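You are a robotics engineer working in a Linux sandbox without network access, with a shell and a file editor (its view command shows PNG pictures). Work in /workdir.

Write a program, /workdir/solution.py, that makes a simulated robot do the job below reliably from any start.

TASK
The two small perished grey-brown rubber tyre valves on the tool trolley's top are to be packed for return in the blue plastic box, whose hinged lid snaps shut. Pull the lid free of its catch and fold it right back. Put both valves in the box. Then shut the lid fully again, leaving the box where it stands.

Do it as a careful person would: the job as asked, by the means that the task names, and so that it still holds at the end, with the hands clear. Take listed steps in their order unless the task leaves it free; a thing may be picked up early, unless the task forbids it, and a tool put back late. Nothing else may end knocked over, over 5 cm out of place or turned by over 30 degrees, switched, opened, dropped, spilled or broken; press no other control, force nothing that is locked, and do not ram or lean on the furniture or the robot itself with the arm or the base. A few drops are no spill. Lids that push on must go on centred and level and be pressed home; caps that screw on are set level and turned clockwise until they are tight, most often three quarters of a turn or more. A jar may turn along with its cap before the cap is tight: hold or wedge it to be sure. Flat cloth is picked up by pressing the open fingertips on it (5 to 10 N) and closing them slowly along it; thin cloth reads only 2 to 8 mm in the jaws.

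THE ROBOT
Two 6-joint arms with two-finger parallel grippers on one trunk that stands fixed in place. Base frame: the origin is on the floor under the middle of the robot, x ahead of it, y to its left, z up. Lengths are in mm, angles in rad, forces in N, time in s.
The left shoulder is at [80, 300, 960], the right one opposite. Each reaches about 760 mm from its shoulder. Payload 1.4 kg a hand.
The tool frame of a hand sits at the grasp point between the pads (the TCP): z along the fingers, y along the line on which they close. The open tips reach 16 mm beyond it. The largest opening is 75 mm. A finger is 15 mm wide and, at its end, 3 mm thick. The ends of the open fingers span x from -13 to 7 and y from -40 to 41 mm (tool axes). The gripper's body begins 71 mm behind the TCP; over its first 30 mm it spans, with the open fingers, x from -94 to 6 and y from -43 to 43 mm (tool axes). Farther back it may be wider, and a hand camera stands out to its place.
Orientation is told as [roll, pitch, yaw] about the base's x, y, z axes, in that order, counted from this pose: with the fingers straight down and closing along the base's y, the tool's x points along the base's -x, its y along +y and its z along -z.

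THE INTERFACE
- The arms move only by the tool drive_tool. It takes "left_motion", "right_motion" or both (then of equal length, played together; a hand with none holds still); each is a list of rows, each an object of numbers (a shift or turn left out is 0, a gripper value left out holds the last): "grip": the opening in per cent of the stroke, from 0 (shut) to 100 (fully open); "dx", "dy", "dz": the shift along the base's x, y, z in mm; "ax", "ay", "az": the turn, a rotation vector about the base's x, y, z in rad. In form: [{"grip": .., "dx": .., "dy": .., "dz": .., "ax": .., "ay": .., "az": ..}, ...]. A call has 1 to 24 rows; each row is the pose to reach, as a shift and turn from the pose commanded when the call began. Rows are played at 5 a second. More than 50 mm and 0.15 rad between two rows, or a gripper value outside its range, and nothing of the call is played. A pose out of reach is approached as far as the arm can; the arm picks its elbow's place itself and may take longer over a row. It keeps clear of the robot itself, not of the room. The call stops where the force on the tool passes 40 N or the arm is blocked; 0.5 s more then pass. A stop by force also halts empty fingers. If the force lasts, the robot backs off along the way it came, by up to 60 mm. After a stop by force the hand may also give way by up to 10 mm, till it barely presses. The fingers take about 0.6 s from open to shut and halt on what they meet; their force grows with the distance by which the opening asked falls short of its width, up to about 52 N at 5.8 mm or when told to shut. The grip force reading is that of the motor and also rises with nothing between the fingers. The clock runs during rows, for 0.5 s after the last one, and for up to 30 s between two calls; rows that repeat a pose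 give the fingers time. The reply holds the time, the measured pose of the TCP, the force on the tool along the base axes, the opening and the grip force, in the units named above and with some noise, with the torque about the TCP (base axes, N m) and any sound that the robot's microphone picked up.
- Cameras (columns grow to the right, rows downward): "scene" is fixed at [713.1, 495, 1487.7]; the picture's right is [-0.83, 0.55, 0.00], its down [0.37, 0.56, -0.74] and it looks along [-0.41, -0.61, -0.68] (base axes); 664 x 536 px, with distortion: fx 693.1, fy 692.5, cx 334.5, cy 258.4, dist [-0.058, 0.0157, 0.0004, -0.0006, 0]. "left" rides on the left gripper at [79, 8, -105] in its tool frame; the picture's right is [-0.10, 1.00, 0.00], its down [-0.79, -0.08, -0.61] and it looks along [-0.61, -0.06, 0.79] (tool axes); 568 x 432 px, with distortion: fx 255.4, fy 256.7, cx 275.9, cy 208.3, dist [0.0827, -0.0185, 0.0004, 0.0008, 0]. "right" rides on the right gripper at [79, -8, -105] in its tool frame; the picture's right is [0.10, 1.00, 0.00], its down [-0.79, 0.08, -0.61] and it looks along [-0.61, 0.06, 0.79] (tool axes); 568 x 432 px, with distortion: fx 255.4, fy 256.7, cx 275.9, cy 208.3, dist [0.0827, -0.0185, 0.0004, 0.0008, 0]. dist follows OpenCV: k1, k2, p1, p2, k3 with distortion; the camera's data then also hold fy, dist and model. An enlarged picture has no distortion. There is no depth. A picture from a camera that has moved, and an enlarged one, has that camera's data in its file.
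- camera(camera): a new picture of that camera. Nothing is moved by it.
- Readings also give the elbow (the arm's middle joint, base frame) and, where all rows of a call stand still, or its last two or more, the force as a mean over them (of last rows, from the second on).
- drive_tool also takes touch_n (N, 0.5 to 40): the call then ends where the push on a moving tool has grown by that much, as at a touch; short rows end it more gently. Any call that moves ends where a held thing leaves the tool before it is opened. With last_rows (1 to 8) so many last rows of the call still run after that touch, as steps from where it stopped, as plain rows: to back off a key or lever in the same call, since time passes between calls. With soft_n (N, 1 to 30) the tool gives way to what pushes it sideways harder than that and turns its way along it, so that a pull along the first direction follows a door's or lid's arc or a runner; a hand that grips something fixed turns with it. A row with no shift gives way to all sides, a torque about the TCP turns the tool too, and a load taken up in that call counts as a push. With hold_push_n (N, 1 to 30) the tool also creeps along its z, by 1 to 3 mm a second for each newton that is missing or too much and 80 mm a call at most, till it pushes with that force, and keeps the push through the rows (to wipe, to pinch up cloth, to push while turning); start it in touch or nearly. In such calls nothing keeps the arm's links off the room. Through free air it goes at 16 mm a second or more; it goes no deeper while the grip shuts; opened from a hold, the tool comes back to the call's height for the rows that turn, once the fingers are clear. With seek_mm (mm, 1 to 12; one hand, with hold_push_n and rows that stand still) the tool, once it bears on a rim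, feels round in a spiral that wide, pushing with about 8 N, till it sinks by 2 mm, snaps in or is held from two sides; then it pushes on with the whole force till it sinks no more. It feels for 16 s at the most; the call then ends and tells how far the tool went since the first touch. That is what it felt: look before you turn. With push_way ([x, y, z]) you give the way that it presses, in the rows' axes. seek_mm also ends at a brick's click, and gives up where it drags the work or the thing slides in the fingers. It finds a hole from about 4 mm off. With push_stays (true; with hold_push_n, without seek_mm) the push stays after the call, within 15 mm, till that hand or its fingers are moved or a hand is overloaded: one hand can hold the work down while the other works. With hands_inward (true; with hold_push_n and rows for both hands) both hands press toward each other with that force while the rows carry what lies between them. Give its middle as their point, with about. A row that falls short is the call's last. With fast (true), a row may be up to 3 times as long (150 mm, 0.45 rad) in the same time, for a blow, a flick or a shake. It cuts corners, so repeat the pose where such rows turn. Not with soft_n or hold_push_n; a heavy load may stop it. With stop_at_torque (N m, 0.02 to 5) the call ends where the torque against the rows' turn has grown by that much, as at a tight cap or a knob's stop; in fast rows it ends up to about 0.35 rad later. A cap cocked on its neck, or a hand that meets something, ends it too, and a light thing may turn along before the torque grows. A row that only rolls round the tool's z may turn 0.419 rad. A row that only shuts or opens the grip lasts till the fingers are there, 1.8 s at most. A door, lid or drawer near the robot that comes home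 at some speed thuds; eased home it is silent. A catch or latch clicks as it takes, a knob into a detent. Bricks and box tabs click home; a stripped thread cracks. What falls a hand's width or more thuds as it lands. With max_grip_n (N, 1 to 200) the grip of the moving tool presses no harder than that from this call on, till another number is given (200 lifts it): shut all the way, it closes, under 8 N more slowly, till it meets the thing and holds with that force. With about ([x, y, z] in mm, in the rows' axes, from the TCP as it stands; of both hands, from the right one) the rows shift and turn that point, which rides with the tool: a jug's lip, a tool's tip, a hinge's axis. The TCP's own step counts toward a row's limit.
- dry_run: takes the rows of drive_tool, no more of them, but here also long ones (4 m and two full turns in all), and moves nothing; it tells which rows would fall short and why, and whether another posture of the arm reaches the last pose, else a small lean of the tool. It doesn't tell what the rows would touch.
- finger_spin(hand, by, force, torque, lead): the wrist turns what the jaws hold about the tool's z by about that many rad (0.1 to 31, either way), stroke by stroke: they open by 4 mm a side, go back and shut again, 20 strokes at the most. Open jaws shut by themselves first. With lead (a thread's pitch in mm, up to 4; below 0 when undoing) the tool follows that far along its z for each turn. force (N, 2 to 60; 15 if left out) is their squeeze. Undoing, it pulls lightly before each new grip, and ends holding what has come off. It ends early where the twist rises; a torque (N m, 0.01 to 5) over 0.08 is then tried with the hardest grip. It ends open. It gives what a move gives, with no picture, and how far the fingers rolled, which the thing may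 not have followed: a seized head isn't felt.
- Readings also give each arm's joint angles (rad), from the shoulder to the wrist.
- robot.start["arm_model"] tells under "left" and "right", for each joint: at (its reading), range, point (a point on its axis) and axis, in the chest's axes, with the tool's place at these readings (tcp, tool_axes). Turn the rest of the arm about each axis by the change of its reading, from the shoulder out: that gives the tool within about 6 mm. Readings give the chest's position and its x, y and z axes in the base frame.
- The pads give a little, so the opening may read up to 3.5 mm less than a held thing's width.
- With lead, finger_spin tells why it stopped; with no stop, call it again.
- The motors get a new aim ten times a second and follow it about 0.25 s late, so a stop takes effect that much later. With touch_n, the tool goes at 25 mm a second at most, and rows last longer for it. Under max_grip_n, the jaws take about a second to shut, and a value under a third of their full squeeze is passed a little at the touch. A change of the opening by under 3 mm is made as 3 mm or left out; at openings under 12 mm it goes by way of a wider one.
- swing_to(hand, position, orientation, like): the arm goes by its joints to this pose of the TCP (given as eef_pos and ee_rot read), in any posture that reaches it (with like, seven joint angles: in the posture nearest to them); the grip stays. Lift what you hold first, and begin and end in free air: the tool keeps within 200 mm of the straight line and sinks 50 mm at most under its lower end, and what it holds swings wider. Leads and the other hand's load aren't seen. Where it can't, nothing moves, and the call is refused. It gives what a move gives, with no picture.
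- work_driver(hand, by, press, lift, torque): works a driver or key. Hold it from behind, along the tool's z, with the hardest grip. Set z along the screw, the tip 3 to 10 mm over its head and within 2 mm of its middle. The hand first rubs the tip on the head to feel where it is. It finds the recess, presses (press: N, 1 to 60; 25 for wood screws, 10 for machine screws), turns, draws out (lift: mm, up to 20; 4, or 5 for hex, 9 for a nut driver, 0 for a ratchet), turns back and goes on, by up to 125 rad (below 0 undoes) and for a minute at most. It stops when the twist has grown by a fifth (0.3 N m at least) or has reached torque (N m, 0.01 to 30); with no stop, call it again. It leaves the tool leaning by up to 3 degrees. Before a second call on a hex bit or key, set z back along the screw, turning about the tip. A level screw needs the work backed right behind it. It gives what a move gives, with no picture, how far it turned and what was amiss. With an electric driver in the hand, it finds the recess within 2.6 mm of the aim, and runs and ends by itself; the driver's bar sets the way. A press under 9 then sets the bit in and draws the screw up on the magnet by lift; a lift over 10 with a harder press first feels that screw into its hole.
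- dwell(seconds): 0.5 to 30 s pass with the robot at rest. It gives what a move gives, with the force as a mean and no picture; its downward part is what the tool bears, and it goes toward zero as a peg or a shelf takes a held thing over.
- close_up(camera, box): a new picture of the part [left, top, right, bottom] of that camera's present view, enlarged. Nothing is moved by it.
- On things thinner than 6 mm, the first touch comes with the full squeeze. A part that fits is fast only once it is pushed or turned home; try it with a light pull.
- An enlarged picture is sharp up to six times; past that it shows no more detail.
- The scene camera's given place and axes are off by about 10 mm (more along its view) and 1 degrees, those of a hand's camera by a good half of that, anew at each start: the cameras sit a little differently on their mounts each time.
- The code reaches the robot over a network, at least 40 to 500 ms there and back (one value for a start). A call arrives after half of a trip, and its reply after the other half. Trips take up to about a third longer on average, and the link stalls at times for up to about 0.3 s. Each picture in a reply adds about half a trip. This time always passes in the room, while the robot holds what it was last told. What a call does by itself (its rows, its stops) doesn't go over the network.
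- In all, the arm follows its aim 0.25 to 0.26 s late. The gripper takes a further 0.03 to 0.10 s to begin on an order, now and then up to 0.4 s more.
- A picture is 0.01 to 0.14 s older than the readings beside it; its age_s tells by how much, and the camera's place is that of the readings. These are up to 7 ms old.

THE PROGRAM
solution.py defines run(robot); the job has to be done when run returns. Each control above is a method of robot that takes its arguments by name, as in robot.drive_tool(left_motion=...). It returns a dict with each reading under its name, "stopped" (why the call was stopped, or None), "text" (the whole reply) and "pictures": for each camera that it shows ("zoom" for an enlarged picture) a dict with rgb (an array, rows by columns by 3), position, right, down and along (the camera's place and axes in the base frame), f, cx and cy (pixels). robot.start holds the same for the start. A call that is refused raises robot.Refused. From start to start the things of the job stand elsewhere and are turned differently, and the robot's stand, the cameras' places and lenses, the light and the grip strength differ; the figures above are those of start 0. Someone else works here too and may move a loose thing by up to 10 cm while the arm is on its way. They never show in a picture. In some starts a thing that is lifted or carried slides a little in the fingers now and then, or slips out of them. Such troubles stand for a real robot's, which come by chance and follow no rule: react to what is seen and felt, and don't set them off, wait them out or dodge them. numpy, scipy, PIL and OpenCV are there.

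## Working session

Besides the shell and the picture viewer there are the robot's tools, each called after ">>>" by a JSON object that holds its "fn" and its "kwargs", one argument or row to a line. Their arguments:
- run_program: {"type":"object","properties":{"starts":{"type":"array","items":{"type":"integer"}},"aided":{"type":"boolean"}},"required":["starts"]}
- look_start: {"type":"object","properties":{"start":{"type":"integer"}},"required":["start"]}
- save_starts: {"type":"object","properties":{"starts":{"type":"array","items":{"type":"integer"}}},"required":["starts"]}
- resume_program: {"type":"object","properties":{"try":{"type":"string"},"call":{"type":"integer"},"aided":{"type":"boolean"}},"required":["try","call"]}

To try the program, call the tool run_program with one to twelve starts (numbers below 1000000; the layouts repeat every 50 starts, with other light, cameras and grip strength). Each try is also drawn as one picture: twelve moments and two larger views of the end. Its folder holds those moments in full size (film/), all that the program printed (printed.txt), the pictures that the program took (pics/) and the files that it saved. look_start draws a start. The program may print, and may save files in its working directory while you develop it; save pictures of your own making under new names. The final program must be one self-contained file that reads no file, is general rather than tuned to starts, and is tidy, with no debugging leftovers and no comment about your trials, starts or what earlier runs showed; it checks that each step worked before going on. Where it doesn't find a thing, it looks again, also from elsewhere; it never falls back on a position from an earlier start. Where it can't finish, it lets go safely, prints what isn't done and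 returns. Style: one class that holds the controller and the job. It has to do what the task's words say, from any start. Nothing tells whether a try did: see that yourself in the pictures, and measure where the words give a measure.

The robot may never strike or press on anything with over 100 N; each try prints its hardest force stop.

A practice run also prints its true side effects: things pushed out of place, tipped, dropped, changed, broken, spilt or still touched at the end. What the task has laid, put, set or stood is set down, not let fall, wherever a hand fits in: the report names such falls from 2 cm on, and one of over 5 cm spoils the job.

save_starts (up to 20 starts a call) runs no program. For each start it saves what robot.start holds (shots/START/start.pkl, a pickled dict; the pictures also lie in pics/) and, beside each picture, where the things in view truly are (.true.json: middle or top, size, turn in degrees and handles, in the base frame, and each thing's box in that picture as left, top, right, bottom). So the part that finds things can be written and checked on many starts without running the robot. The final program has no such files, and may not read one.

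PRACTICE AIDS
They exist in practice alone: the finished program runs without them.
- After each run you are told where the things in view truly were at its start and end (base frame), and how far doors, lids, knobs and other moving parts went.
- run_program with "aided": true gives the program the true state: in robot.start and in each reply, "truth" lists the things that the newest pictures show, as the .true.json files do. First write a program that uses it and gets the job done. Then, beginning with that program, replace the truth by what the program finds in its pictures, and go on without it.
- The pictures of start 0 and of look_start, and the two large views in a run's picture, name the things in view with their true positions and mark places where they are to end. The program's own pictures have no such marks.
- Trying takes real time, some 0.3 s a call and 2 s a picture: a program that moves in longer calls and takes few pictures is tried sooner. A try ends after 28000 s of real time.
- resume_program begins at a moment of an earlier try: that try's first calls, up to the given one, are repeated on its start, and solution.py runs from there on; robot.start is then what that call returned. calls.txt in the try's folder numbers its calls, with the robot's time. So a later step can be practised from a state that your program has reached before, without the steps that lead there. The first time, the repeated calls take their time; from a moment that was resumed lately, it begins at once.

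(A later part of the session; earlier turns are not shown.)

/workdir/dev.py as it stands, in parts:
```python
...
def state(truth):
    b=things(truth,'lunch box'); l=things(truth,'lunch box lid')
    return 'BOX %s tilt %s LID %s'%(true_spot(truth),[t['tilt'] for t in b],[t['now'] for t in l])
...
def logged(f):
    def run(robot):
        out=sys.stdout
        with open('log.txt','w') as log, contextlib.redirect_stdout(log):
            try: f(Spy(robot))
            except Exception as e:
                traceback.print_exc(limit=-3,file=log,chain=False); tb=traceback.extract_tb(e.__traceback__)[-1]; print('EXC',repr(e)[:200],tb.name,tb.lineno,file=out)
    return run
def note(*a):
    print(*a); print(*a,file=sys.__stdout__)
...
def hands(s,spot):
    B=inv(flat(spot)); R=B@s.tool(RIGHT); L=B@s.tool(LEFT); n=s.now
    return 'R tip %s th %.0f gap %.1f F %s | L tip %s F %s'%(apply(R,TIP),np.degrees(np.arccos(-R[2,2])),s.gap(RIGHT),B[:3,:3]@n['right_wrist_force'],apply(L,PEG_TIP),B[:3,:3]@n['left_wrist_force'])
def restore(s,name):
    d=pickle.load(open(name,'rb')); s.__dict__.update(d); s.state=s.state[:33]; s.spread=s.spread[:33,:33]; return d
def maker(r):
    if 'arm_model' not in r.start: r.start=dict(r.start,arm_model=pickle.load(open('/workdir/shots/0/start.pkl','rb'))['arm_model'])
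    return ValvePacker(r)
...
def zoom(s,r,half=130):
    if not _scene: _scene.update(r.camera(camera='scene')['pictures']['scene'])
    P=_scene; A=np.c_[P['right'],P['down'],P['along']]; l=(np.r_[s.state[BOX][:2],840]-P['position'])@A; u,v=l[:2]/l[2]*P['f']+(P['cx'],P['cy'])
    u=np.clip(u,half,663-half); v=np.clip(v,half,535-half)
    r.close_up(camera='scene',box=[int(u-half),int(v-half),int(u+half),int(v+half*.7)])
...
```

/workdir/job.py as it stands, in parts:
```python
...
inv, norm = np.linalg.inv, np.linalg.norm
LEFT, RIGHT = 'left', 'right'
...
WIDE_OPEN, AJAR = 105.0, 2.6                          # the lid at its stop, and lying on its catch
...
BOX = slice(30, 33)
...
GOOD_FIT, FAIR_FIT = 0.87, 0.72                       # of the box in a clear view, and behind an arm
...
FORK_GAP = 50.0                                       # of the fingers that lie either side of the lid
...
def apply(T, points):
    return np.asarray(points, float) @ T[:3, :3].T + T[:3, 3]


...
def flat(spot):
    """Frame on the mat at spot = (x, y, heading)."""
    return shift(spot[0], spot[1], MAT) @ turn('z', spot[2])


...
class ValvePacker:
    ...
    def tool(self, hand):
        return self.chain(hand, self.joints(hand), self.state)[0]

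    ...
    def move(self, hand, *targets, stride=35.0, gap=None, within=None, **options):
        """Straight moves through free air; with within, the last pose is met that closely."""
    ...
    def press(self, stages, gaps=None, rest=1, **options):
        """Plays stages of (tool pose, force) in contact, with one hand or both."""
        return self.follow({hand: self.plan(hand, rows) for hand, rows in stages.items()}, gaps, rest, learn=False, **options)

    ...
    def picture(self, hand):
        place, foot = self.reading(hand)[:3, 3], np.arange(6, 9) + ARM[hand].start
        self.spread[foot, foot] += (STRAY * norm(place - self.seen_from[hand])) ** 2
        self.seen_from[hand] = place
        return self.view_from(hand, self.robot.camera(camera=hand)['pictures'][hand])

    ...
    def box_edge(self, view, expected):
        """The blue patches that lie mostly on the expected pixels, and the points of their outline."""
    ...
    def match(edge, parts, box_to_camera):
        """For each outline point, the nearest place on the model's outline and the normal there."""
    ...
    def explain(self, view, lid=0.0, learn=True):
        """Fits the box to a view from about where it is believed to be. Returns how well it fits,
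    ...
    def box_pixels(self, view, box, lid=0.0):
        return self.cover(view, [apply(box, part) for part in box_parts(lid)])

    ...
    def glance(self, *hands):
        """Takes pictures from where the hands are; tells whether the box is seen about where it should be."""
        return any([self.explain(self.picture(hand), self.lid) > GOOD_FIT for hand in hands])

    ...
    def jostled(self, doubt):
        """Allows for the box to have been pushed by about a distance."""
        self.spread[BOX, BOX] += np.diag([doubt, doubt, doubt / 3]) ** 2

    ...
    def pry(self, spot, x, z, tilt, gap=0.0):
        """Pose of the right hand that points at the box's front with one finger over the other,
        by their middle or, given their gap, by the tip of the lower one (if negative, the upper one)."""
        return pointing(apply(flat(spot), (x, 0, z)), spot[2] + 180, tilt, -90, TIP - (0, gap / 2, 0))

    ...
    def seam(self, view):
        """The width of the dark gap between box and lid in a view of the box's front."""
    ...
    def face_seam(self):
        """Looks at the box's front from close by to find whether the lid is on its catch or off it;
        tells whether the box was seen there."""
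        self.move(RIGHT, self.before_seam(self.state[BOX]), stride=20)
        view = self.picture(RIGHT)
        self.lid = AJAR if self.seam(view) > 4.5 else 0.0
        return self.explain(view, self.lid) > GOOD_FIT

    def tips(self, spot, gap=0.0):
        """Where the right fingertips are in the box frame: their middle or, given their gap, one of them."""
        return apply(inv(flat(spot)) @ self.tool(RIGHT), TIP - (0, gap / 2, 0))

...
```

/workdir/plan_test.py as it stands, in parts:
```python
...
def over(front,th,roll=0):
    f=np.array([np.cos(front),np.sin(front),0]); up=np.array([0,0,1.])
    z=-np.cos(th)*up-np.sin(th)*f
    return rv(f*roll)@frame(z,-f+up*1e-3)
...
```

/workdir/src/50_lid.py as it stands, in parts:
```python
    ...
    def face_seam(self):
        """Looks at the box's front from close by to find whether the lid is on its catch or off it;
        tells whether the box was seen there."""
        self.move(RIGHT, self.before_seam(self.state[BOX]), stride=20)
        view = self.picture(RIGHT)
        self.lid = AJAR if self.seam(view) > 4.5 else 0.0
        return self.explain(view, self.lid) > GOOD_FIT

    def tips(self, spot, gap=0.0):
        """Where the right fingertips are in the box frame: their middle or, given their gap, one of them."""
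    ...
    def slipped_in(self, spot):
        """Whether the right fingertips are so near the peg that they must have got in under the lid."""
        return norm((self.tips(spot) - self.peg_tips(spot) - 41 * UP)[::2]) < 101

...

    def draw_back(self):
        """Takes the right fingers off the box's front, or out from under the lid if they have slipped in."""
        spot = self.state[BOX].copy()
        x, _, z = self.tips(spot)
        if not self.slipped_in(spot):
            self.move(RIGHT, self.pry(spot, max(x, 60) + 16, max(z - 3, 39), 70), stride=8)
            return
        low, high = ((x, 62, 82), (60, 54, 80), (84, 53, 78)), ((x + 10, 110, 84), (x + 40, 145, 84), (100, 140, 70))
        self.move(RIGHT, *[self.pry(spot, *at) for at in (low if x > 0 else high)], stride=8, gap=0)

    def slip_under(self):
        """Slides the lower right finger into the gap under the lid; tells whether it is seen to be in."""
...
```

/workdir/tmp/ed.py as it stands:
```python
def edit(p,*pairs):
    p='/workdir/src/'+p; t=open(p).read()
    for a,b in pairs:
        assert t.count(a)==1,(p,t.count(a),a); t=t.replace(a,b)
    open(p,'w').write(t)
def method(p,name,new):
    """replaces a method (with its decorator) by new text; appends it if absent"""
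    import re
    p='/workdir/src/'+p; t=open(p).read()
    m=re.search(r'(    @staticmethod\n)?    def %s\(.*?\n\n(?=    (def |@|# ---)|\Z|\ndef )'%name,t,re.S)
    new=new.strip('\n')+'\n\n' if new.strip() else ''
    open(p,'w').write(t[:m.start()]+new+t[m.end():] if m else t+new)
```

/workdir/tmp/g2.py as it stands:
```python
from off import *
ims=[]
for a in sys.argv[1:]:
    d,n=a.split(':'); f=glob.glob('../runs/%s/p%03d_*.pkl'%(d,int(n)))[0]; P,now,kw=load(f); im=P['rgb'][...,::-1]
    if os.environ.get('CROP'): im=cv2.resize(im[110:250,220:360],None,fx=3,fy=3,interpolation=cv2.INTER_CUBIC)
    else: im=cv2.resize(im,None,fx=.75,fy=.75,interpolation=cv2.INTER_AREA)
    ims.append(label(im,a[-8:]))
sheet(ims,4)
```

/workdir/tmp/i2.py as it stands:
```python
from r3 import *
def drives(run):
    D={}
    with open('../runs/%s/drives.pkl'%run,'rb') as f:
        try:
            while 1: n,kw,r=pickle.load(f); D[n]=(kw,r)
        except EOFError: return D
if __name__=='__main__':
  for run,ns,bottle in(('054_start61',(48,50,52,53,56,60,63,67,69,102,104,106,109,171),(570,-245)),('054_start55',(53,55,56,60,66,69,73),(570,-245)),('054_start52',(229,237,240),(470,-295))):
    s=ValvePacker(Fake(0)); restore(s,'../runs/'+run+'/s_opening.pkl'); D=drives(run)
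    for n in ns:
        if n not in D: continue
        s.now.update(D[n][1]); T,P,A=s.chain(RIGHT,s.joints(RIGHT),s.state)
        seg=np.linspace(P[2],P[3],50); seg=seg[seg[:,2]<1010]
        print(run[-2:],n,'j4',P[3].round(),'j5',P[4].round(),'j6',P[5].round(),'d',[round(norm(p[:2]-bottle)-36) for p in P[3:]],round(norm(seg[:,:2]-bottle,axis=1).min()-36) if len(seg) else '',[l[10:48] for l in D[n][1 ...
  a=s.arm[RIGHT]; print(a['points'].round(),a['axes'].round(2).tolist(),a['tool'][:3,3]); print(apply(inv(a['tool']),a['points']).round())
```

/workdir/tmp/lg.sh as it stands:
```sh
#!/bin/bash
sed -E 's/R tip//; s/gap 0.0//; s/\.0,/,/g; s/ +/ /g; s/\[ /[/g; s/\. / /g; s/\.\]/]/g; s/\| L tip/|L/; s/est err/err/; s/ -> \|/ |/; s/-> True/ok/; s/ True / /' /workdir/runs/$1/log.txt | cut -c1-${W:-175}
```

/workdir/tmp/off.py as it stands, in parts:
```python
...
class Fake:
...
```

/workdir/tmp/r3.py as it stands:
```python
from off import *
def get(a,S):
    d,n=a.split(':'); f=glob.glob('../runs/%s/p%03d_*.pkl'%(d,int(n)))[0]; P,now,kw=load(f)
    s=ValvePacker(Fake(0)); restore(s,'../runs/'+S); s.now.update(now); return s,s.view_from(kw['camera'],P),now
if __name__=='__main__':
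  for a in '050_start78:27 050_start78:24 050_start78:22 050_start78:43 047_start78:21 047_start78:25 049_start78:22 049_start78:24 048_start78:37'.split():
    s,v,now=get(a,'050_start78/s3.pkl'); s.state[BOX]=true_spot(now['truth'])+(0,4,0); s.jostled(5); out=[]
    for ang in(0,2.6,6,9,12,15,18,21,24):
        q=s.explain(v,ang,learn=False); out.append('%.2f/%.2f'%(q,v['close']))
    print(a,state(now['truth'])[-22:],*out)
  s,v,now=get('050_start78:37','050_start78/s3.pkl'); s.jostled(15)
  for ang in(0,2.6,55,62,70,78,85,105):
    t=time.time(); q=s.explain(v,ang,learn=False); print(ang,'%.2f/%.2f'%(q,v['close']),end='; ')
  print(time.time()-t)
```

```bash
cd /workdir && cat > tmp/e_slip.py <<'EOF'
import sys; sys.path.insert(0,'/workdir')
from dev import *
ST='/workdir/runs/070_start65/st_127.pkl'
def go(r):
    s=maker(r); restore(s,ST)
    for h in (46.3,46.3,45,47.6,46.3,44,49,43,50):
        spot=s.state[BOX].copy(); zs=[]
        for x in (92,85,79,74):
            s.move(RIGHT, s.pry(spot, x, h, 80, FORK_GAP), stride=4, gap=FORK_GAP); zs.append(s.tips(spot,FORK_GAP)[2])
        s.press({RIGHT:[(s.pry(spot,x,h,80,FORK_GAP),np.zeros(3)) for x in (70,66,62,59)]})
        b=s.tips(spot,FORK_GAP); F=inv(flat(spot))[:3,:3]@s.now['right_wrist_force']
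        s.jostled(4); q=s.explain(s.picture(RIGHT),AJAR)
        note(h,np.array(zs),b,F.round(),s.tips(s.state[BOX],FORK_GAP),state(r.truth))
        s.move(RIGHT, s.pry(s.state[BOX], 92, 48, 78, FORK_GAP), stride=8)
        s.face_seam()
        if not s.lid: break
run=logged(go)
EOF
cp tmp/e_slip.py solution.py
```

```text
(no output)
```

>>> {"fn": "resume_program", "kwargs": {
  "try": "070_start65",
  "call": 127,
  "aided": true
}}

```text
start 65: the program ran to its end; ended at 227 s after 81 calls; force stops 0; side effects: lunch box was pushed out of place; fit trolley is still touched; lunch box is still touched; picture: runs/072_start65/film.png
truly, at the start (base frame, mm): lunch box lid middle [470.0, 237.0, 837.0], turned to -0.0 degrees (shut 0.0, open 105.0); perished snap-in valve middle [523.0, -100.0, 779.0], turned -133.0 degrees; perished snap-in valve middle [523.0, -149.0, 779.0], turned -172.0 degrees; leak finder bottle middle [520.0, -245.0, 865.0], turned -110.0 degrees; lunch box middle [470.0, 234.0, 791.0], turned 171.0 degrees; sockets drawer middle [488.0, 45.0, 676.0], slid to 0.0 (shut 0.0, open 349.0); paste brush middle [643.0, -73.0, 778.0], turned -98.0 degrees; spanners drawer middle [488.0, 45.0, 601.0], slid to 0.0 (shut 0.0, open 349.0); long tyre lever middle [740.0, 45.0, 777.0], turned -88.0 degrees
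truly, at the end (base frame, mm): lunch box lid middle [510.0, 187.0, 840.0], turned to 2.6 degrees (shut 0.0, open 105.0); perished snap-in valve middle [523.0, -100.0, 779.0], turned -133.0 degrees; perished snap-in valve middle [523.0, -149.0, 779.0], turned -172.0 degrees; lunch box middle [510.0, 188.0, 792.0], turned -16.0 degrees; sockets drawer middle [488.0, 45.0, 676.0], slid to -0.0 (shut 0.0, open 349.0); spanners drawer middle [488.0, 45.0, 601.0], slid to -0.0 (shut 0.0, open 349.0); paste brush middle [643.0, -73.0, 778.0], turned -98.0 degrees; long tyre lever middle [740.0, 45.0, 777.0], turned -88.0 degrees; valves drawer middle [481.0, 45.0, 510.0], slid to -0.0 (shut 0.0, open 349.0); leak finder bottle middle [520.0, -245.0, 865.0], turned -110.0 degrees; fitting trolley middle [573.0, 45.0, 395.0], turned -90.0 degrees; air tools drawer middle [471.0, 45.0, 381.0], slid to 0.0 (shut 0.0, open 349.0)
truly, parts that move: lunch box lid turns from 0 (shut) to 105 (open) degrees: -0 at the start, -0 to 2.6 on the way, 2.6 at the end; sockets drawer slides from 0 (shut) to 349 (open) mm: 0 at the start, 0 to 0 on the way, -0 at the end; spanners drawer slides from 0 (shut) to 349 (open) mm: 0 at the start, 0 to 0 on the way, -0 at the end; valves drawer slides from 0 (shut) to 349 (open) mm: 0 at the start, 0 to 0 on the way, -0 at the end; air tools drawer slides from 0 (shut) to 349 (open) mm: 0 at the start, 0 to 0 on the way, 0 at the end
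46.3 [45.  48.9 45.2 46.4] [59.4 -0.4 46.9] [ 4. -3.  2.] [60.6  0.8 47. ] BOX [ 509.  187. -106.] tilt [0] LID [2.6]
46.3 [46.  46.1 46.9 46.5] [60.  -0.4 45.4] [ 4. -3.  3.] [59.6  1.3 45.8] BOX [ 507.  185. -107.] tilt [0] LID [2.6]
45 [40.9 46.  44.4 45.1] [59.5  1.  45.1] [ 3. -3.  2.] [60.   1.6 45.3] BOX [ 507.  185. -107.] tilt [0] LID [2.6]
47.6 [45.7 49.6 47.  48.3] [58.4  0.  47.6] [ 4. -3.  3.] [58.4  1.3 47.6] BOX [ 507.  185. -107.] tilt [0] LID [2.6]
46.3 [45.2 48.9 46.3 43.8] [59.5  2.3 47.6] [ 4. -3.  4.] [60.6  3.1 47.3] BOX [ 507.  184. -107.] tilt [0] LID [2.6]
44 [42.  44.1 44.2 44.3] [59.2  0.5 44.8] [ 4. -4.  3.] [59.2  1.6 44.8] BOX [ 506.  183. -107.] tilt [0] LID [2.6]
49 [49.6 49.1 48.3 51.2] [59.6 -0.  48.7] [ 4. -3.  2.] [60.5  0.5 48.5] BOX [ 506.  183. -107.] tilt [0] LID [2.6]
43 [42.1 42.2 43.8 42.8] [61.8  0.7 43.8] [ 6. -4.  3.] [67.4  1.3 44. ] BOX [ 508.  187. -107.] tilt [0] LID [2.6]
50 [47.8 49.6 50.2 49.1] [64.1  3.4 50. ] [ 8. -3.  4.] [68.4  3.9 50.3] BOX [ 511.  189. -106.] tilt [0] LID [2.4]
```

```bash
cd /workdir/tmp && cat > e1.py <<'EOF'
from ed import *
method('50_lid.py','slip_under','''    def slip_under(self):
        """Slides the lower right finger into the gap under the lid; tells whether it is seen to be in.
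        It runs up in short moves, in which the arm settles on the height."""
        for height in (46.7, 45, 48.5, 43, 50.5, 41, 52.5):
            spot = self.state[BOX].copy()
            for x in (92, 85, 79, 74):
                self.move(RIGHT, self.pry(spot, x, height, 80, FORK_GAP), stride=4, gap=FORK_GAP)
            self.press({RIGHT: [(self.pry(spot, x, height, 80, FORK_GAP), np.zeros(3)) for x in (70, 66, 62, 59)]})
            self.jostled(4)
            self.explain(self.picture(RIGHT), AJAR)
            if self.tips(self.state[BOX], FORK_GAP)[0] < 64:
                return self.move(RIGHT, *[self.pry(self.state[BOX], x, z, 80, FORK_GAP) for x, z in ((52, 48), (42, 54))],
                                 stride=5)
        self.move(RIGHT, self.pry(self.state[BOX], 92, 50, 76, FORK_GAP), stride=10)
        return False
''')
EOF
python e1.py; cat ed.py | head -30; W=260 ./lg.sh 070_start78 | grep -A3 -B3 "!!" | grep -v "^ g" | cut -c1-240 | head -40; grep "!!" ../runs/070_start73/log.txt ../runs/070_start71/log.txt ../runs/070_start53/log.txt ../runs/070_start69/log.txt | cut -c1-250
```

```text
def edit(p,*pairs):
    p='/workdir/src/'+p; t=open(p).read()
    for a,b in pairs:
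        assert t.count(a)==1,(p,t.count(a),a); t=t.replace(a,b)
    open(p,'w').write(t)
def method(p,name,new):
    """replaces a method (with its decorator) by new text; appends it if absent"""
    import re
    p='/workdir/src/'+p; t=open(p).read()
    m=re.search(r'(    @staticmethod\n)?    def %s\(.*?\n\n(?=    (def |@|# ---)|\Z|\ndef )'%name,t,re.S)
    new=new.strip('\n')+'\n\n' if new.strip() else ''
    open(p,'w').write(t[:m.start()]+new+t[m.end():] if m else t+new)
== packing both valves 142 [[470, -295], [470, -295], [470, -295], [470, -295]]
[149 t280] lower_lid[] | err [6 -1.4 -0.2] sd [11.1 11 2.7] | BOX [525 122 -109] tilt [0] LID [2.6]
[152 t286] locate[(105, 0, 2.6, 60, 66, 72, 78, 85.0)] | err [3.7 -6.5 0.2] sd [9.1 9 0.5] | BOX [525 122 -109] tilt [0] LID [2.6]
 !! call 156 ['heard: click', 'stopped in row 3 (left hand): the force on the tool passed its limit at 40 N (the readings are from after the stop); the commanded pose is now the mea']
[157 t295] press_lid[] ok | err [3.7 -6.5 0.2] sd [9.9 9.9 1.4] | BOX [525 122 -109] tilt [0] LID [-0.0]
[162 t302] face_seam[] ok | err [0.4 -3 0 ] sd [8.1 7.9 0.5] | BOX [525 122 -109] tilt [0] LID [-0.0]
== shutting the lid 162 
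../runs/070_start73/log.txt:   !! call 193 ['heard: click']
../runs/070_start73/log.txt:   !! call 223 ['left hand out of reach, approached as far as the arm can: row 1 (row 1: the arm would meet the other arm; short by 11.0 mm and 0.052 rad)', 'right hand out of reach, approached as far as the arm can: row 1
../runs/070_start73/log.txt:   !! call 224 ['left hand out of reach, approached as far as the arm can: row 1 (row 1: the arm would meet the other arm; short by 22.0 mm and 0.07 rad)', 'right hand out of reach, approached as far as the arm can: row 1 
../runs/070_start71/log.txt:   !! call 76 ['stopped in row 3 (left hand): the force on the tool passed its limit at 40 N (the readings are from after the stop); the commanded pose is now the mea']
../runs/070_start71/log.txt:   !! call 163 ['heard: click']
../runs/070_start53/log.txt:   !! call 156 ['heard: click', 'stopped in row 2 (left hand): the force on the tool passed its limit at 40 N (the readings are from after the stop); the commanded pose is now the mea']
../runs/070_start69/log.txt:   !! call 158 ['heard: click', 'stopped in row 3 (left hand): the force on the tool passed its limit at 40 N (the readings are from after the stop); the commanded pose is now the mea']
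```

```bash
cd /workdir/tmp && cat > k3.py <<'EOF'
from i2 import *
import re
for run in sorted(glob.glob('../runs/06[45]_*')+glob.glob('../runs/070_*')):
    b=os.path.basename(run); L=open(run+'/log.txt').read().split('\n'); D=drives(b); last=None
    for l in L:
        m=re.match(r'\[(\d+) t\d+\] (locate|press_lid)\[.*?\] -> (\w*)',l)
        if not m: continue
        if m[2]=='locate': last=int(m[1]); continue
        s=ValvePacker(Fake(0)); restore(s,run+'/st_%d.pkl'%last); spot=s.state[BOX].copy(); out=[]; prev=None
        for n in range(last+3,int(m[1])):
            if n in D:
                s.now.update(D[n][1]); t=apply(inv(flat(spot))@s.tool(LEFT),TIP); tx=D[n][1]['text']
                out.append('%d%s%s'%(norm(s.now['left_wrist_force']),'c'*('click' in tx),'S'*('stopped in' in tx)))
        print(b[2:],m[3][0],t.round(),*out)
EOF
python k3.py
```

```text
4_start53 T [45.  1. 75.] 15c
4_start62 T [47. -0. 72.] 13 18c
4_start63 T [53.  1. 73.] 10c
4_start76 T [46.  0. 72.] 14c
4_start79 T [50.  6. 76.] 13c
5_start51 T [47. -1. 73.] 10c
5_start54 T [48. -2. 72.] 17c
5_start56 T [53. -3. 75.] 12c
5_start58 T [56. -5. 72.] 12c
5_start69 T [48. -1. 74.] 12c
0_start100 T [46. -1. 73.] 13 19c
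0_start53 T [45. -3. 76.] 15 3cS
0_start64 T [48. -0. 72.] 11 16c
0_start65 T [47.  1. 73.] 10c
0_start67 T [44. -5. 70.] 14 18c
0_start68 T [50. -1. 76.] 14 19c
0_start69 T [47.  1. 77.] 3cS
0_start70 T [45. -3. 72.] 12 18c
0_start71 T [48.  1. 74.] 11c
0_start72 T [48.  0. 72.] 12c
0_start73 T [46. -1. 71.] 12c
0_start78 T [49.  3. 76.] 11 1cS
```

```bash
cd /workdir && python build.py && cat build.py && cat > tmp/lint.py <<'EOF'
import ast,sys,collections
src=open('/workdir/job.py').read(); t=ast.parse(src)
loads=collections.Counter(n.id for n in ast.walk(t) if isinstance(n,ast.Name) and isinstance(n.ctx,ast.Load))
attrs=collections.Counter(n.attr for n in ast.walk(t) if isinstance(n,ast.Attribute) and isinstance(n.ctx,ast.Load))
for n in t.body:
    if isinstance(n,ast.Assign):
        for x in ast.walk(n.targets[0]):
            if isinstance(x,ast.Name) and not loads[x.id]: print('unused const',x.id)
    if isinstance(n,ast.FunctionDef) and not loads[n.name] and n.name!='run': print('unused func',n.name)
    if isinstance(n,ast.ClassDef):
        for m in n.body:
            if isinstance(m,ast.FunctionDef) and not attrs[m.name] and m.name!='__init__': print('unused method',m.name)
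        for x in ast.walk(n):
            if isinstance(x,ast.Attribute) and isinstance(x.ctx,ast.Store) and not attrs[x.attr]: print('unused attr',x.attr)
for f in ast.walk(t):
    if isinstance(f,ast.FunctionDef):
        l={x.id for x in ast.walk(f) if isinstance(x,ast.Name) and isinstance(x.ctx,ast.Load)}
        s={x.id for x in ast.walk(f) if isinstance(x,ast.Name) and isinstance(x.ctx,ast.Store)}|{a.arg for a in f.args.args}
        u=s-l-{'_'}
        if u: print(f.name,'unused',u)
print(len(src.split('\n')),'lines')
for i,l in enumerate(src.split('\n')):
    if len(l)>120: print(i+1,len(l),l.strip()[:50])
EOF
python tmp/lint.py
```

```text
import glob,sys
code=''.join(open(f).read() for f in sorted(glob.glob('/workdir/src/*.py')))
open('/workdir/job.py','w').write(code)
if 'final' in sys.argv: open('/workdir/solution.py','w').write(code)
pry unused {'self'}
under_lid unused {'self'}
1482 lines
178 121 finger = np.vstack([block((-4, 7), (gap / 2, gap /
179 124 return [finger, finger * [1, -1, 1], block((-94, 7
191 122 return np.vstack([fill(part, 13, 2, 7) for part in
385 126 return self.follow({hand: self.plan(hand, rows) fo
599 123 return np.nan_to_num([standing, 1 - standing, roug
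688 125 targets = {hand: pointing((320, side * 300, 1000),
709 127 middle, sides, angle = cv2.minAreaRect(self.on_pla
818 126 any(self.recognise(view, angle, self.state[BOX][2]
862 121 self.solve(hand, pointing(at, 0, tilt, roll), self
914 126 if not self.approach(route[0], {hand: stage(hand, 
920 127 done = self.press({hand: [stage(hand, spot + lead,
927 122 if any(abs(inward) > 20 or abs(along) > 22 - 10 * 
935 136 + [(shift(*away * normal + up * UP) @ T, np.zeros(
973 126 return pointing(apply(flat(spot) @ swing_of(angle)
988 121 (RIGHT, self.under_lid(spot, 76, FORK_GAP)), (LEFT
1018 130 if self.approach(spot, {LEFT: self.peg(spot, -96, 
1126 122 return self.move(RIGHT, *[self.pry(self.state[BOX]
1173 130 cushioned = self.reaches(RIGHT, self.before_seam(s
1183 121 self.move(LEFT, *[self.behind_lid(spot, angle) for
1186 128 self.move(RIGHT, *[self.under_lid(spot, angle) for
1204 127 self.press({LEFT: [(self.thumb(height), -lighter *
1229 125 """The spots of the valves on the mat in a view: t
1286 128 places = seen[:1] + [middle + step for step in ((-
1308 123 return map(np.array, itertools.product(least + np.
```

```bash
cd /workdir && ls runs/069_*; head -5 runs/069_*/calls.txt | cut -c1-200; cat runs/069_*/log.txt | cut -c1-220 | head -20; cd tmp; W=200 ./lg.sh 065_start53 | grep " lean\|spring" | head -14; ls -t *.py | head
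```

```text
calls.txt
drives.pkl
film
film.png
log.txt
p001_s.pkl
p002_s.pkl
p005_s.pkl
p007_r.pkl
p008_s.pkl
p010_r.pkl
p021_r.pkl
p026_l.pkl
p029_l.pkl
p032_r.pkl
p035_l.pkl
pics
printed.txt
solution.py
st_10.pkl
st_21.pkl
st_7.pkl
1 1.9 s drive_tool
2 2.1 s camera
3 2.5 s camera
4 5.4 s drive_tool
5 5.6 s camera
R tip [-71.3 -34.5  66.2] th 87 gap 23.9 F [-0.6 -0.   0.2] | L tip [-68.  -38.3   2.1] F [-2.3 -1.5 22.2] BOX [ 468.  110. -109.] tilt [0] LID [42.1]
R tip [100.3  -2.  134.8] th 69 gap 0.0 F [-4.7  5.4 -4.3] | L tip [-65.4 -38.9   2.7] F [-5.3  1.  23.4] BOX [ 456.  -21. -125.] tilt [37] LID [75.4]
[7 t134] face_seam[] -> False | est err [ 13.7 147.6  34.5] sd [7.7 7.4 2.2] | BOX [ 459.  -46. -144.] tilt [0] LID [32.1]
[10 t136] face_seam[] -> False | est err [ 13.7 148.6  34.5] sd [7.7 7.4 2.2] | BOX [ 459.  -47. -144.] tilt [0] LID [32.0]
14 lean [0, 44, 74, 3] True R tip [54.3  0.9 46. ] th 74 gap 8.1 F [ 1.2 -0.   2. ] | L tip [-71.7 -37.4   1.7] F [ 8.5  2.7 19.1] BOX [ 467.  -32. -137.] tilt [0] LID [36.3]
15 lean [-2, 52, 78, 6] True R tip [45.9  2.9 55.9] th 79 gap 8.1 F [ 2.7 -1.   1.7] | L tip [-70.1 -39.4   2.6] F [ 5.8 -6.9 23.3] BOX [ 467.  -32. -137.] tilt [0] LID [39.8]
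16 lean [-3, 66, 84, 7] True R tip [31.8 -3.2 68. ] th 85 gap 8.1 F [ 3.7 -0.9  2.1] | L tip [-70.  -39.3   2.8] F [ 7.  -6.5 20.3] BOX [ 468.  -31. -136.] tilt [0] LID [45.1]
17 lean [0.0, 83.0, 90.0, 6.0] True R tip [27.4 -0.6 74.2] th 89 gap 8.1 F [ 2.4 -0.8  2.3] | L tip [-70.3 -39.2   2.7] F [ 6.3 -2.8 20.7] BOX [ 470.  -28. -137.] tilt [0] LID [43.9]
18 lean [0.0, 80.0, 90.0, 9.0] False R tip [20.  -2.4 73.1] th 89 gap 8.1 F [ 3.5 -1.6  3. ] | L tip [-70.2 -39.1   2.7] F [ 5.2 -4.2 21. ] BOX [ 472.  -23. -137.] tilt [0] LID [43.9]
[19 t151] spring_catch[29.0] -> False | est err [  7.4 138.7  25.5] sd [9.8 9.5 3. ] | BOX [ 466.  -35. -135.] tilt [0] LID [26.9]
[21 t152] face_seam[] -> False | est err [ 12.4 145.7  23.5] sd [9.8 9.5 3. ] | BOX [ 461.  -42. -133.] tilt [0] LID [29.5]
[23 t158] raise_lid[] ->  | est err [ 20.4 180.7  42.5] sd [15.5 15.3  5. ] | BOX [ 453.  -77. -152.] tilt [6] LID [70.8]
Traceback (most recent call last):
  File "/workdir/job.py", line 1163, in open_lid
    self.locate(LID_RESTS)
    ~~~~~~~~~~~^^^^^^^^^^^
  File "/workdir/dev.py", line 57, in g
    out=f(*a,**k); dump(s,'st_%d.pkl'%r.n,call=r.n) if nm in('locate','face_seam','slide') else 0; ts=true_spot(r.truth); e=None if ts is None else s.state[BOX]-ts
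  File "/workdir/job.py", line 822, in locate
    raise Failed('the box is no longer to be seen')
77 lean [0, 44, 74, 3] [59.3 0.7 49.4] th 74 F [1.5 -0.5 2.7] |L [-68.9 -6 2.9] F [-2.8 -1.4 26.1] BOX [502 188 -111] tilt [5] LID [-0.0]
78 lean [-2, 52, 78, 6] [57 -2.3 54.3] th 78 F [6.3 -0.5 2.7] |L [-68.6 -7 3.5] F [-5.3 2.1 23.4] BOX [501 189 -111] tilt [7] LID [-0.0]
79 lean [-3, 66, 84, 7] [56.4 -1.3 55.2] th 82 F [8.9 -3.4 2.2] |L [-68.2 -7.1 3 ] F [-5.3 -0.8 26.6] BOX [501 189 -111] tilt [7] LID [-0.0]
80 lean [0, 83, 90, 6.0] [53.7 -0.8 75.9] th 89 F [4.1 -2.2 2.2] |L [-68.2 -7.1 2.8] F [-4.5 -1.1 27.6] BOX [501 188 -111] tilt [14] LID [0.0]
81 lean [0, 82, 90, 8.0] [53.5 -0.2 72.9] th 89 F [7.9 -2.8 1.4] |L [-67.7 -6.9 2.4] F [-6.1 0.6 27.5] BOX [501 188 -111] tilt [13] LID [0.0]
82 lean [0, 82, 90, 18.0] [52.2 0.1 73 ] th 89 F [15.1 -1.6 1.1] |L [-65.6 -9 0.9] F [-10.4 -2 27 ] BOX [502 188 -111] tilt [13] LID [0.0]
83 lean [0, 82, 90, 29.0] [50.4 0.2 72.6] th 88 F [24.8 0.5 3.1] |L [-63.2 -9.5 0.4] F [-15.8 -0.6 26.2] BOX [503 188 -110] tilt [13] LID [-0.0]
84 lean [0, 82, 90, 32.0] [47.8 1.7 77.6] th 89 F [28.8 -1 5.7] |L [-63.3 -7.8 3.3] F [-15.9 -4.2 23.2] BOX [504 188 -110] tilt [15] LID [-0.0]
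85 lean [0, 76, 90, 32.0] False [9.5 -34.6 66.3] th 87 gap 23.9 F [0.1 -0.2 2 ] |L [13.2 -38.4 2.1] F [-3.9 -2.4 22.7] BOX [468 112 -109] tilt [0] LID [39.1]
[86 t127] spring_catch[29.0] -> False | err [33.7 117 12.5] sd [7.7 7.4 2.2] | BOX [466 61 -122] tilt [0] LID [25.1]
lint.py
k3.py
e1.py
e_slip.py
k2.py
k1.py
e8.py
j2.py
e7.py
e6.py
```

```bash
cd /workdir && cat runs/069_*/solution.py; grep -h "face_seam" runs/06[45]_*/log.txt runs/070_*/log.txt | grep -c True;  grep "face_seam" runs/06[45]_*/log.txt runs/070_*/log.txt | grep False | cut -c1-60
```

```text
import sys; sys.path.insert(0,'/workdir')
from dev import *
def f(r):
    s=maker(r); restore(s,'/workdir/runs/065_start53/st_71.pkl'); instrument(s,r)
    import pickle
    with open('/workdir/runs/065_start53/drives.pkl','rb') as fh:
        while True:
            n,kw,_=pickle.load(fh)
            if n>85: break
            for h in s.arm:
                if n>71 and h+'_motion' in kw: s.aim[h]=moved(s.aim[h],np.array([kw[h+'_motion'][-1][k] for k in('dx','dy','dz','ax','ay','az')]))
    for h in s.arm: s.load[h]=(s.joints(h,s.aim[h])-s.joints(h))*STIFFNESS
    spot=s.state[BOX].copy(); zoom(s,r)
    s.state[BOX][:2] += flat(spot)[:2, 0] * (s.peg_tips(spot)[0] + 68); s.jostled(6); print(hands(s,s.state[BOX]),state(r.truth))
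    s.draw_back(); zoom(s,r); print(hands(s,s.state[BOX]),state(r.truth))
    s.face_seam(); zoom(s,r)
    sp,fs=s.stand_peg,s.face_seam
    def once(): s.stand_peg=sp
    s.stand_peg=once
    s.open_lid(); zoom(s,r)
run=logged(f)
59
runs/064_start53/log.txt:[67 t102] face_seam[] -> False | es
runs/064_start53/log.txt:[82 t123] face_seam[] -> False | es
runs/064_start53/log.txt:[97 t145] face_seam[] -> False | es
runs/064_start53/log.txt:[114 t168] face_seam[] -> False | e
runs/064_start53/log.txt:[215 t370] face_seam[] -> False | e
runs/064_start62/log.txt:[78 t104] face_seam[] -> False | es
runs/064_start62/log.txt:[167 t271] face_seam[] -> False | e
runs/064_start63/log.txt:[97 t139] face_seam[] -> False | es
runs/064_start63/log.txt:[189 t324] face_seam[] -> False | e
runs/064_start69/log.txt:[79 t114] face_seam[] -> False | es
runs/064_start69/log.txt:[97 t139] face_seam[] -> False | es
runs/064_start69/log.txt:[112 t161] face_seam[] -> False | e
runs/064_start69/log.txt:[130 t187] face_seam[] -> False | e
runs/064_start76/log.txt:[87 t121] face_seam[] -> False | es
runs/064_start76/log.txt:[177 t306] face_seam[] -> False | e
runs/064_start79/log.txt:[86 t112] face_seam[] -> False | es
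runs/064_start79/log.txt:[186 t303] face_seam[] -> False | e
runs/065_start53/log.txt:[88 t128] face_seam[] -> False | es
runs/070_start78/log.txt:[72 t112] face_seam[] -> False | es
```

```bash
cd /workdir/tmp && W=200 ./lg.sh 070_start78 | grep -v " lean\|^ g" | sed -n 6,16p; cat > k4.py <<'EOF'
from r3 import *
s,v,now=get('070_start78:72','070_start78/st_72.pkl')
print(s.explain(v,0.0,learn=False),s.explain(v,2.6,learn=False),s.seam(v),s.lid)
im=v['rgb'][...,::-1].copy(); mask,edge=s.box_edge(v,s.box_pixels(v,s.box(),0))
for p in edge: cv2.circle(im,p.round().astype(int).tolist(),1,(0,0,255),-1)
c=cv2.findContours(s.box_pixels(v,s.box(),0).astype(np.uint8),cv2.RETR_EXTERNAL,cv2.CHAIN_APPROX_NONE)[0]; cv2.drawContours(im,c,-1,(0,255,0),1)
cv2.imwrite('m.png',np.hstack([v['rgb'][...,::-1],im]))
EOF
python k4.py
```

```text
[44 t76] slide[(180, 0), '.'] | err [5.3 -3.2 0.4] sd [6.8 6.7 0.8] | BOX [523 122 -88] tilt [0] LID [-0.0]
 slide (180, 0) [528 119 272] -> [530 120 252] 6
[62 t96] slide[(180, 0), '.'] | err [6.1 -3.5 -0.3] sd [5.4 5.3 0.7] | BOX [525 121 -110] tilt [0] LID [-0.0]
[70 t110] stand_peg[] | err [5.8 -2.4 -0.2] sd [5.7 5.7 1.1] | BOX [525 121 -110] tilt [0] LID [-0.0]
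[72 t112] face_seam[] -> False | err [5.8 -2.4 -0.2] sd [5.7 5.7 1.1] | BOX [525 121 -110] tilt [0] LID [-0.0]
[86 t135] spring_catch[28.0] ok | err [6.5 -3.5 -1.2] sd [8.3 8.3 2.3] | BOX [525 124 -109] tilt [0] LID [2.8]
[88 t136] face_seam[] ok | err [9.4 -2.8 0 ] sd [5.5 5.1 1 ] | BOX [525 124 -109] tilt [0] LID [2.6]
[93 t143] slip_under[] ok | err [8.8 -1 -0 ] sd [6.5 5.5 0.8] | BOX [525 123 -109] tilt [0] LID [4.2]
[96 t154] raise_lid[] | err [8.8 -1 -0 ] sd [13.6 13.2 4.1] | BOX [525 123 -109] tilt [0] LID [105.0]
[99 t162] locate[(105, 0, 2.6, 60, 66, 72, 78, 85.0)] | err [5.9 -3.6 -0.4] sd [8.1 8 0.6] | BOX [525 123 -109] tilt [0] LID [105.0]
== opening the lid and packing the valves 99 
0.8578935678914461 0.8347948504542154 1.75 0.0
```

View /workdir/tmp/m.png

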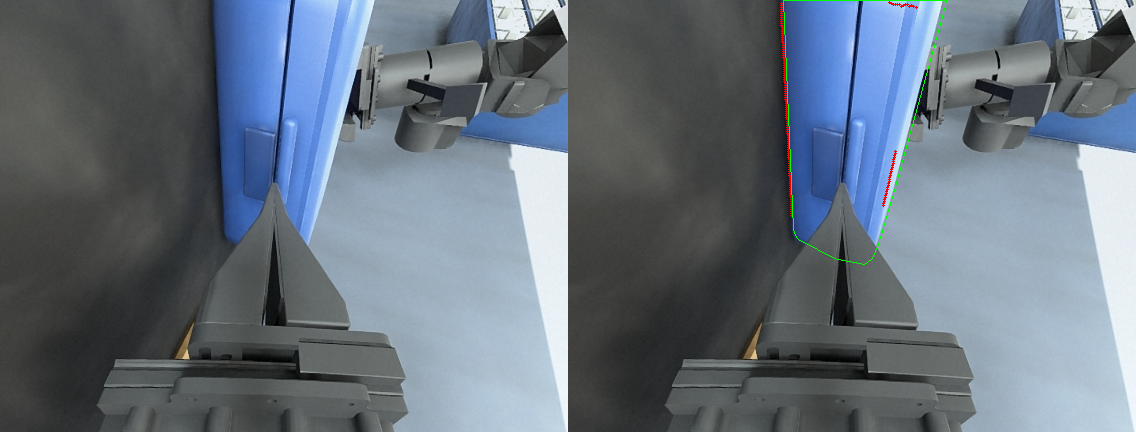

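```bash
cd /workdir/tmp && cat > e2.py <<'EOF'
from ed import *
edit('50_lid.py',
("        return self.explain(view, self.lid) > GOOD_FIT\n\n    def tips","        return self.explain(view, self.lid) > FAIR_FIT\n\n    def tips"),
("""            self.explain(self.picture(RIGHT), AJAR)
            if self.tips(""","""            if not self.glance(RIGHT):
                self.glance(LEFT)
            if self.tips("""))
method('50_lid.py','draw_back','''    def draw_back(self):
        """Takes the right fingers off the box's front. If they have slipped in, the lid lies on the hand
        and would be dragged along, so the hand first rears up and tips it over."""
        spot = self.state[BOX].copy()
        x, _, z = self.tips(spot)
        way = [(max(x, 60) + 16, max(z - 3, 39), 70)]
        if self.slipped_in(spot):
            way = (x + 8, 52, 78), (-25, 46, 55), (-35, 55, 28), (-35, 110, 35), (0, 170, 55), (100, 150, 60)
        self.move(RIGHT, *[self.pry(spot, *at) for at in way], stride=8)
''')
EOF
python e2.py; cd ..; python build.py; sed -e '/s.face_seam(); zoom/,/s.open_lid/d' runs/069_*/solution.py > tmp/e_back.py; cp tmp/e_back.py solution.py; tail -4 solution.py
```

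```text
    spot=s.state[BOX].copy(); zoom(s,r)
    s.state[BOX][:2] += flat(spot)[:2, 0] * (s.peg_tips(spot)[0] + 68); s.jostled(6); print(hands(s,s.state[BOX]),state(r.truth))
    s.draw_back(); zoom(s,r); print(hands(s,s.state[BOX]),state(r.truth))
run=logged(f)
```

>>> {"fn": "resume_program", "kwargs": {
  "try": "065_start53",
  "call": 85,
  "aided": true
}}

```text
start 53: the program ran to its end; ended at 136 s after 5 calls; force stops 0; side effects: lunch box tipped; lunch box was pushed out of place; fit trolley is still touched; lunch box lid is still touched; picture: runs/073_start53/film.png
truly, at the start (base frame, mm): lunch box lid middle [461.0, 204.0, 837.0], turned to -0.0 degrees (shut 0.0, open 105.0); perished snap-in valve middle [523.0, -100.0, 779.0], turned -133.0 degrees; perished snap-in valve middle [523.0, -149.0, 779.0], turned -172.0 degrees; leak finder bottle middle [520.0, -245.0, 865.0], turned -110.0 degrees; lunch box middle [459.0, 206.0, 791.0], turned 53.0 degrees; fire hose nozzle middle [670.0, -465.0, 975.0], turned -90.0 degrees; paste brush middle [643.0, -73.0, 778.0], turned -98.0 degrees; sockets drawer middle [488.0, 45.0, 676.0], slid to 0.0 (shut 0.0, open 349.0); spanners drawer middle [488.0, 45.0, 601.0], slid to 0.0 (shut 0.0, open 349.0); long tyre lever middle [740.0, 45.0, 777.0], turned -88.0 degrees
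truly, at the end (base frame, mm): lunch box lid middle [453.0, -8.0, 966.0], turned to 92.1 degrees (shut 0.0, open 105.0); perished snap-in valve middle [523.0, -100.0, 779.0], turned -133.0 degrees; lunch box top [463.0, 6.0, 819.0], turned -35.0 degrees; perished snap-in valve middle [523.0, -149.0, 779.0], turned -172.0 degrees; lunch box middle [455.0, -5.0, 831.0], turned -35.0 degrees; sockets drawer middle [488.0, 45.0, 676.0], slid to 0.0 (shut 0.0, open 349.0); spanners drawer middle [488.0, 45.0, 601.0], slid to 0.0 (shut 0.0, open 349.0); paste brush middle [643.0, -73.0, 778.0], turned -98.0 degrees; leak finder bottle middle [520.0, -245.0, 865.0], turned -110.0 degrees; long tyre lever middle [740.0, 45.0, 777.0], turned -88.0 degrees; valves drawer middle [481.0, 45.0, 510.0], slid to 0.0 (shut 0.0, open 349.0); fitting trolley middle [573.0, 45.0, 395.0], turned -90.0 degrees; air tools drawer middle [471.0, 45.0, 381.0], slid to 0.0 (shut 0.0, open 349.0)
truly, parts that move: lunch box lid turns from 0 (shut) to 105 (open) degrees: -0 at the start, -0 to 92.1 on the way, 92.1 at the end; sockets drawer slides from 0 (shut) to 349 (open) mm: 0 at the start, 0 to 0 on the way, 0 at the end; spanners drawer slides from 0 (shut) to 349 (open) mm: 0 at the start, 0 to 0 on the way, 0 at the end; valves drawer slides from 0 (shut) to 349 (open) mm: 0 at the start, 0 to 0 on the way, 0 at the end; air tools drawer slides from 0 (shut) to 349 (open) mm: 0 at the start, 0 to 0 on the way, 0 at the end
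```

```bash
cd /workdir/tmp && cat ../runs/073_start53/log.txt; ls ../runs/073_start53 ../runs/073_start53/film; python g2.py 073_start53:2 073_start53:5
```

```text
R tip [-71.3 -34.5  66.2] th 87 gap 23.9 F [-0.6 -0.   0.2] | L tip [-68.  -38.3   2.1] F [-2.3 -1.5 22.2] BOX [ 468.  110. -109.] tilt [0] LID [42.1]
R tip [101.2   0.2 144.1] th 59 gap 23.9 F [-2.2  2.2 -1.1] | L tip [-65.4 -39.    2.7] F [-5.5  1.4 23.1] BOX [ 455.   -5. -125.] tilt [47] LID [92.1]
../runs/073_start53:
calls.txt
drives.pkl
film
film.png
log.txt
p001_s.pkl
p002_s.pkl
p005_s.pkl
pics
printed.txt
solution.py

../runs/073_start53/film:
00_123s.png
01_123s.png
02_124s.png
03_124s.png
04_124s.png
05_124s.png
06_135s.png
07_135s.png
08_135s.png
09_135s.png
10_136s.png
11_136s.png
```

View /workdir/tmp/m.png

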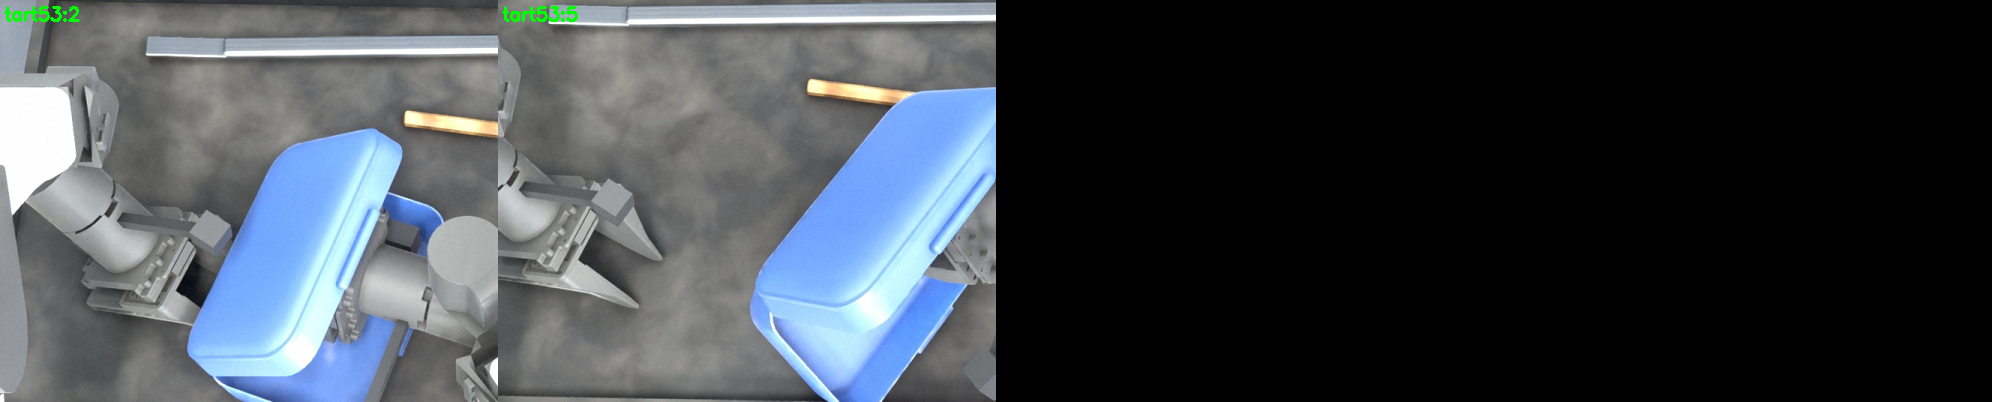

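```bash
cd /workdir/tmp && python - <<'EOF'
from ed import *
edit('50_lid.py',("way = (x + 8, 52, 78), (-25, 46, 55), (-35, 55, 28), (-35, 110, 35), (0, 170, 55), (100, 150, 60)",
"way = (x + 8, 56, 78), (-45, 46, 55), (-50, 36, 26), (0, 36, 26), (20, 130, 40), (100, 130, 60)"))
EOF
cd ..; python build.py
```

```text
(no output)
```

>>> {"fn": "resume_program", "kwargs": {
  "try": "065_start53",
  "call": 85,
  "aided": true
}}

```text
start 53: the program ran to its end; ended at 136 s after 5 calls; force stops 0; side effects: lunch box was pushed out of place; fit trolley is still touched; lunch box lid is still touched; picture: runs/074_start53/film.png
truly, at the start (base frame, mm): lunch box lid middle [461.0, 204.0, 837.0], turned to -0.0 degrees (shut 0.0, open 105.0); perished snap-in valve middle [523.0, -100.0, 779.0], turned -133.0 degrees; perished snap-in valve middle [523.0, -149.0, 779.0], turned -172.0 degrees; leak finder bottle middle [520.0, -245.0, 865.0], turned -110.0 degrees; lunch box middle [459.0, 206.0, 791.0], turned 53.0 degrees; fire hose nozzle middle [670.0, -465.0, 975.0], turned -90.0 degrees; paste brush middle [643.0, -73.0, 778.0], turned -98.0 degrees; sockets drawer middle [488.0, 45.0, 676.0], slid to 0.0 (shut 0.0, open 349.0); spanners drawer middle [488.0, 45.0, 601.0], slid to 0.0 (shut 0.0, open 349.0); long tyre lever middle [740.0, 45.0, 777.0], turned -88.0 degrees
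truly, at the end (base frame, mm): lunch box lid middle [517.0, -21.0, 907.0], turned to 98.7 degrees (shut 0.0, open 105.0); lunch box top [427.0, -22.0, 785.0], turned -93.0 degrees; perished snap-in valve middle [523.0, -149.0, 779.0], turned -172.0 degrees; lunch box middle [425.0, -21.0, 802.0], turned -93.0 degrees; sockets drawer middle [488.0, 45.0, 676.0], slid to 0.0 (shut 0.0, open 349.0); spanners drawer middle [488.0, 45.0, 601.0], slid to 0.0 (shut 0.0, open 349.0); paste brush middle [643.0, -73.0, 778.0], turned -98.0 degrees; leak finder bottle middle [520.0, -245.0, 865.0], turned -110.0 degrees; long tyre lever middle [740.0, 45.0, 777.0], turned -88.0 degrees; valves drawer middle [481.0, 45.0, 510.0], slid to 0.0 (shut 0.0, open 349.0); fitting trolley middle [573.0, 45.0, 395.0], turned -90.0 degrees; air tools drawer middle [471.0, 45.0, 381.0], slid to 0.0 (shut 0.0, open 349.0)
truly, parts that move: lunch box lid turns from 0 (shut) to 105 (open) degrees: -0 at the start, -0 to 98.7 on the way, 98.7 at the end; sockets drawer slides from 0 (shut) to 349 (open) mm: 0 at the start, 0 to 0 on the way, 0 at the end; spanners drawer slides from 0 (shut) to 349 (open) mm: 0 at the start, 0 to 0 on the way, 0 at the end; valves drawer slides from 0 (shut) to 349 (open) mm: 0 at the start, 0 to 0 on the way, 0 at the end; air tools drawer slides from 0 (shut) to 349 (open) mm: 0 at the start, 0 to 0 on the way, 0 at the end
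```

```bash
cd /workdir && python - <<'EOF'
t=open('tmp/e_back.py').read()
t=t.replace("    s.draw_back(); zoom(s,r); print(hands(s,s.state[BOX]),state(r.truth))\n","""    spot=s.state[BOX].copy(); spot[:2]+=flat(spot)[:2,1]*s.tips(spot)[1]*0.5
    for at in ((-63,56,78),(-45,46,55),(-50,36,26),(-50,30,8),(-20,30,8),(10,36,15)):
        s.move(RIGHT,s.pry(spot,*at),stride=8); zoom(s,r); print(hands(s,spot)[:60],state(r.truth))
""")
open('solution.py','w').write(t)
EOF
```

```text
(no output)
```

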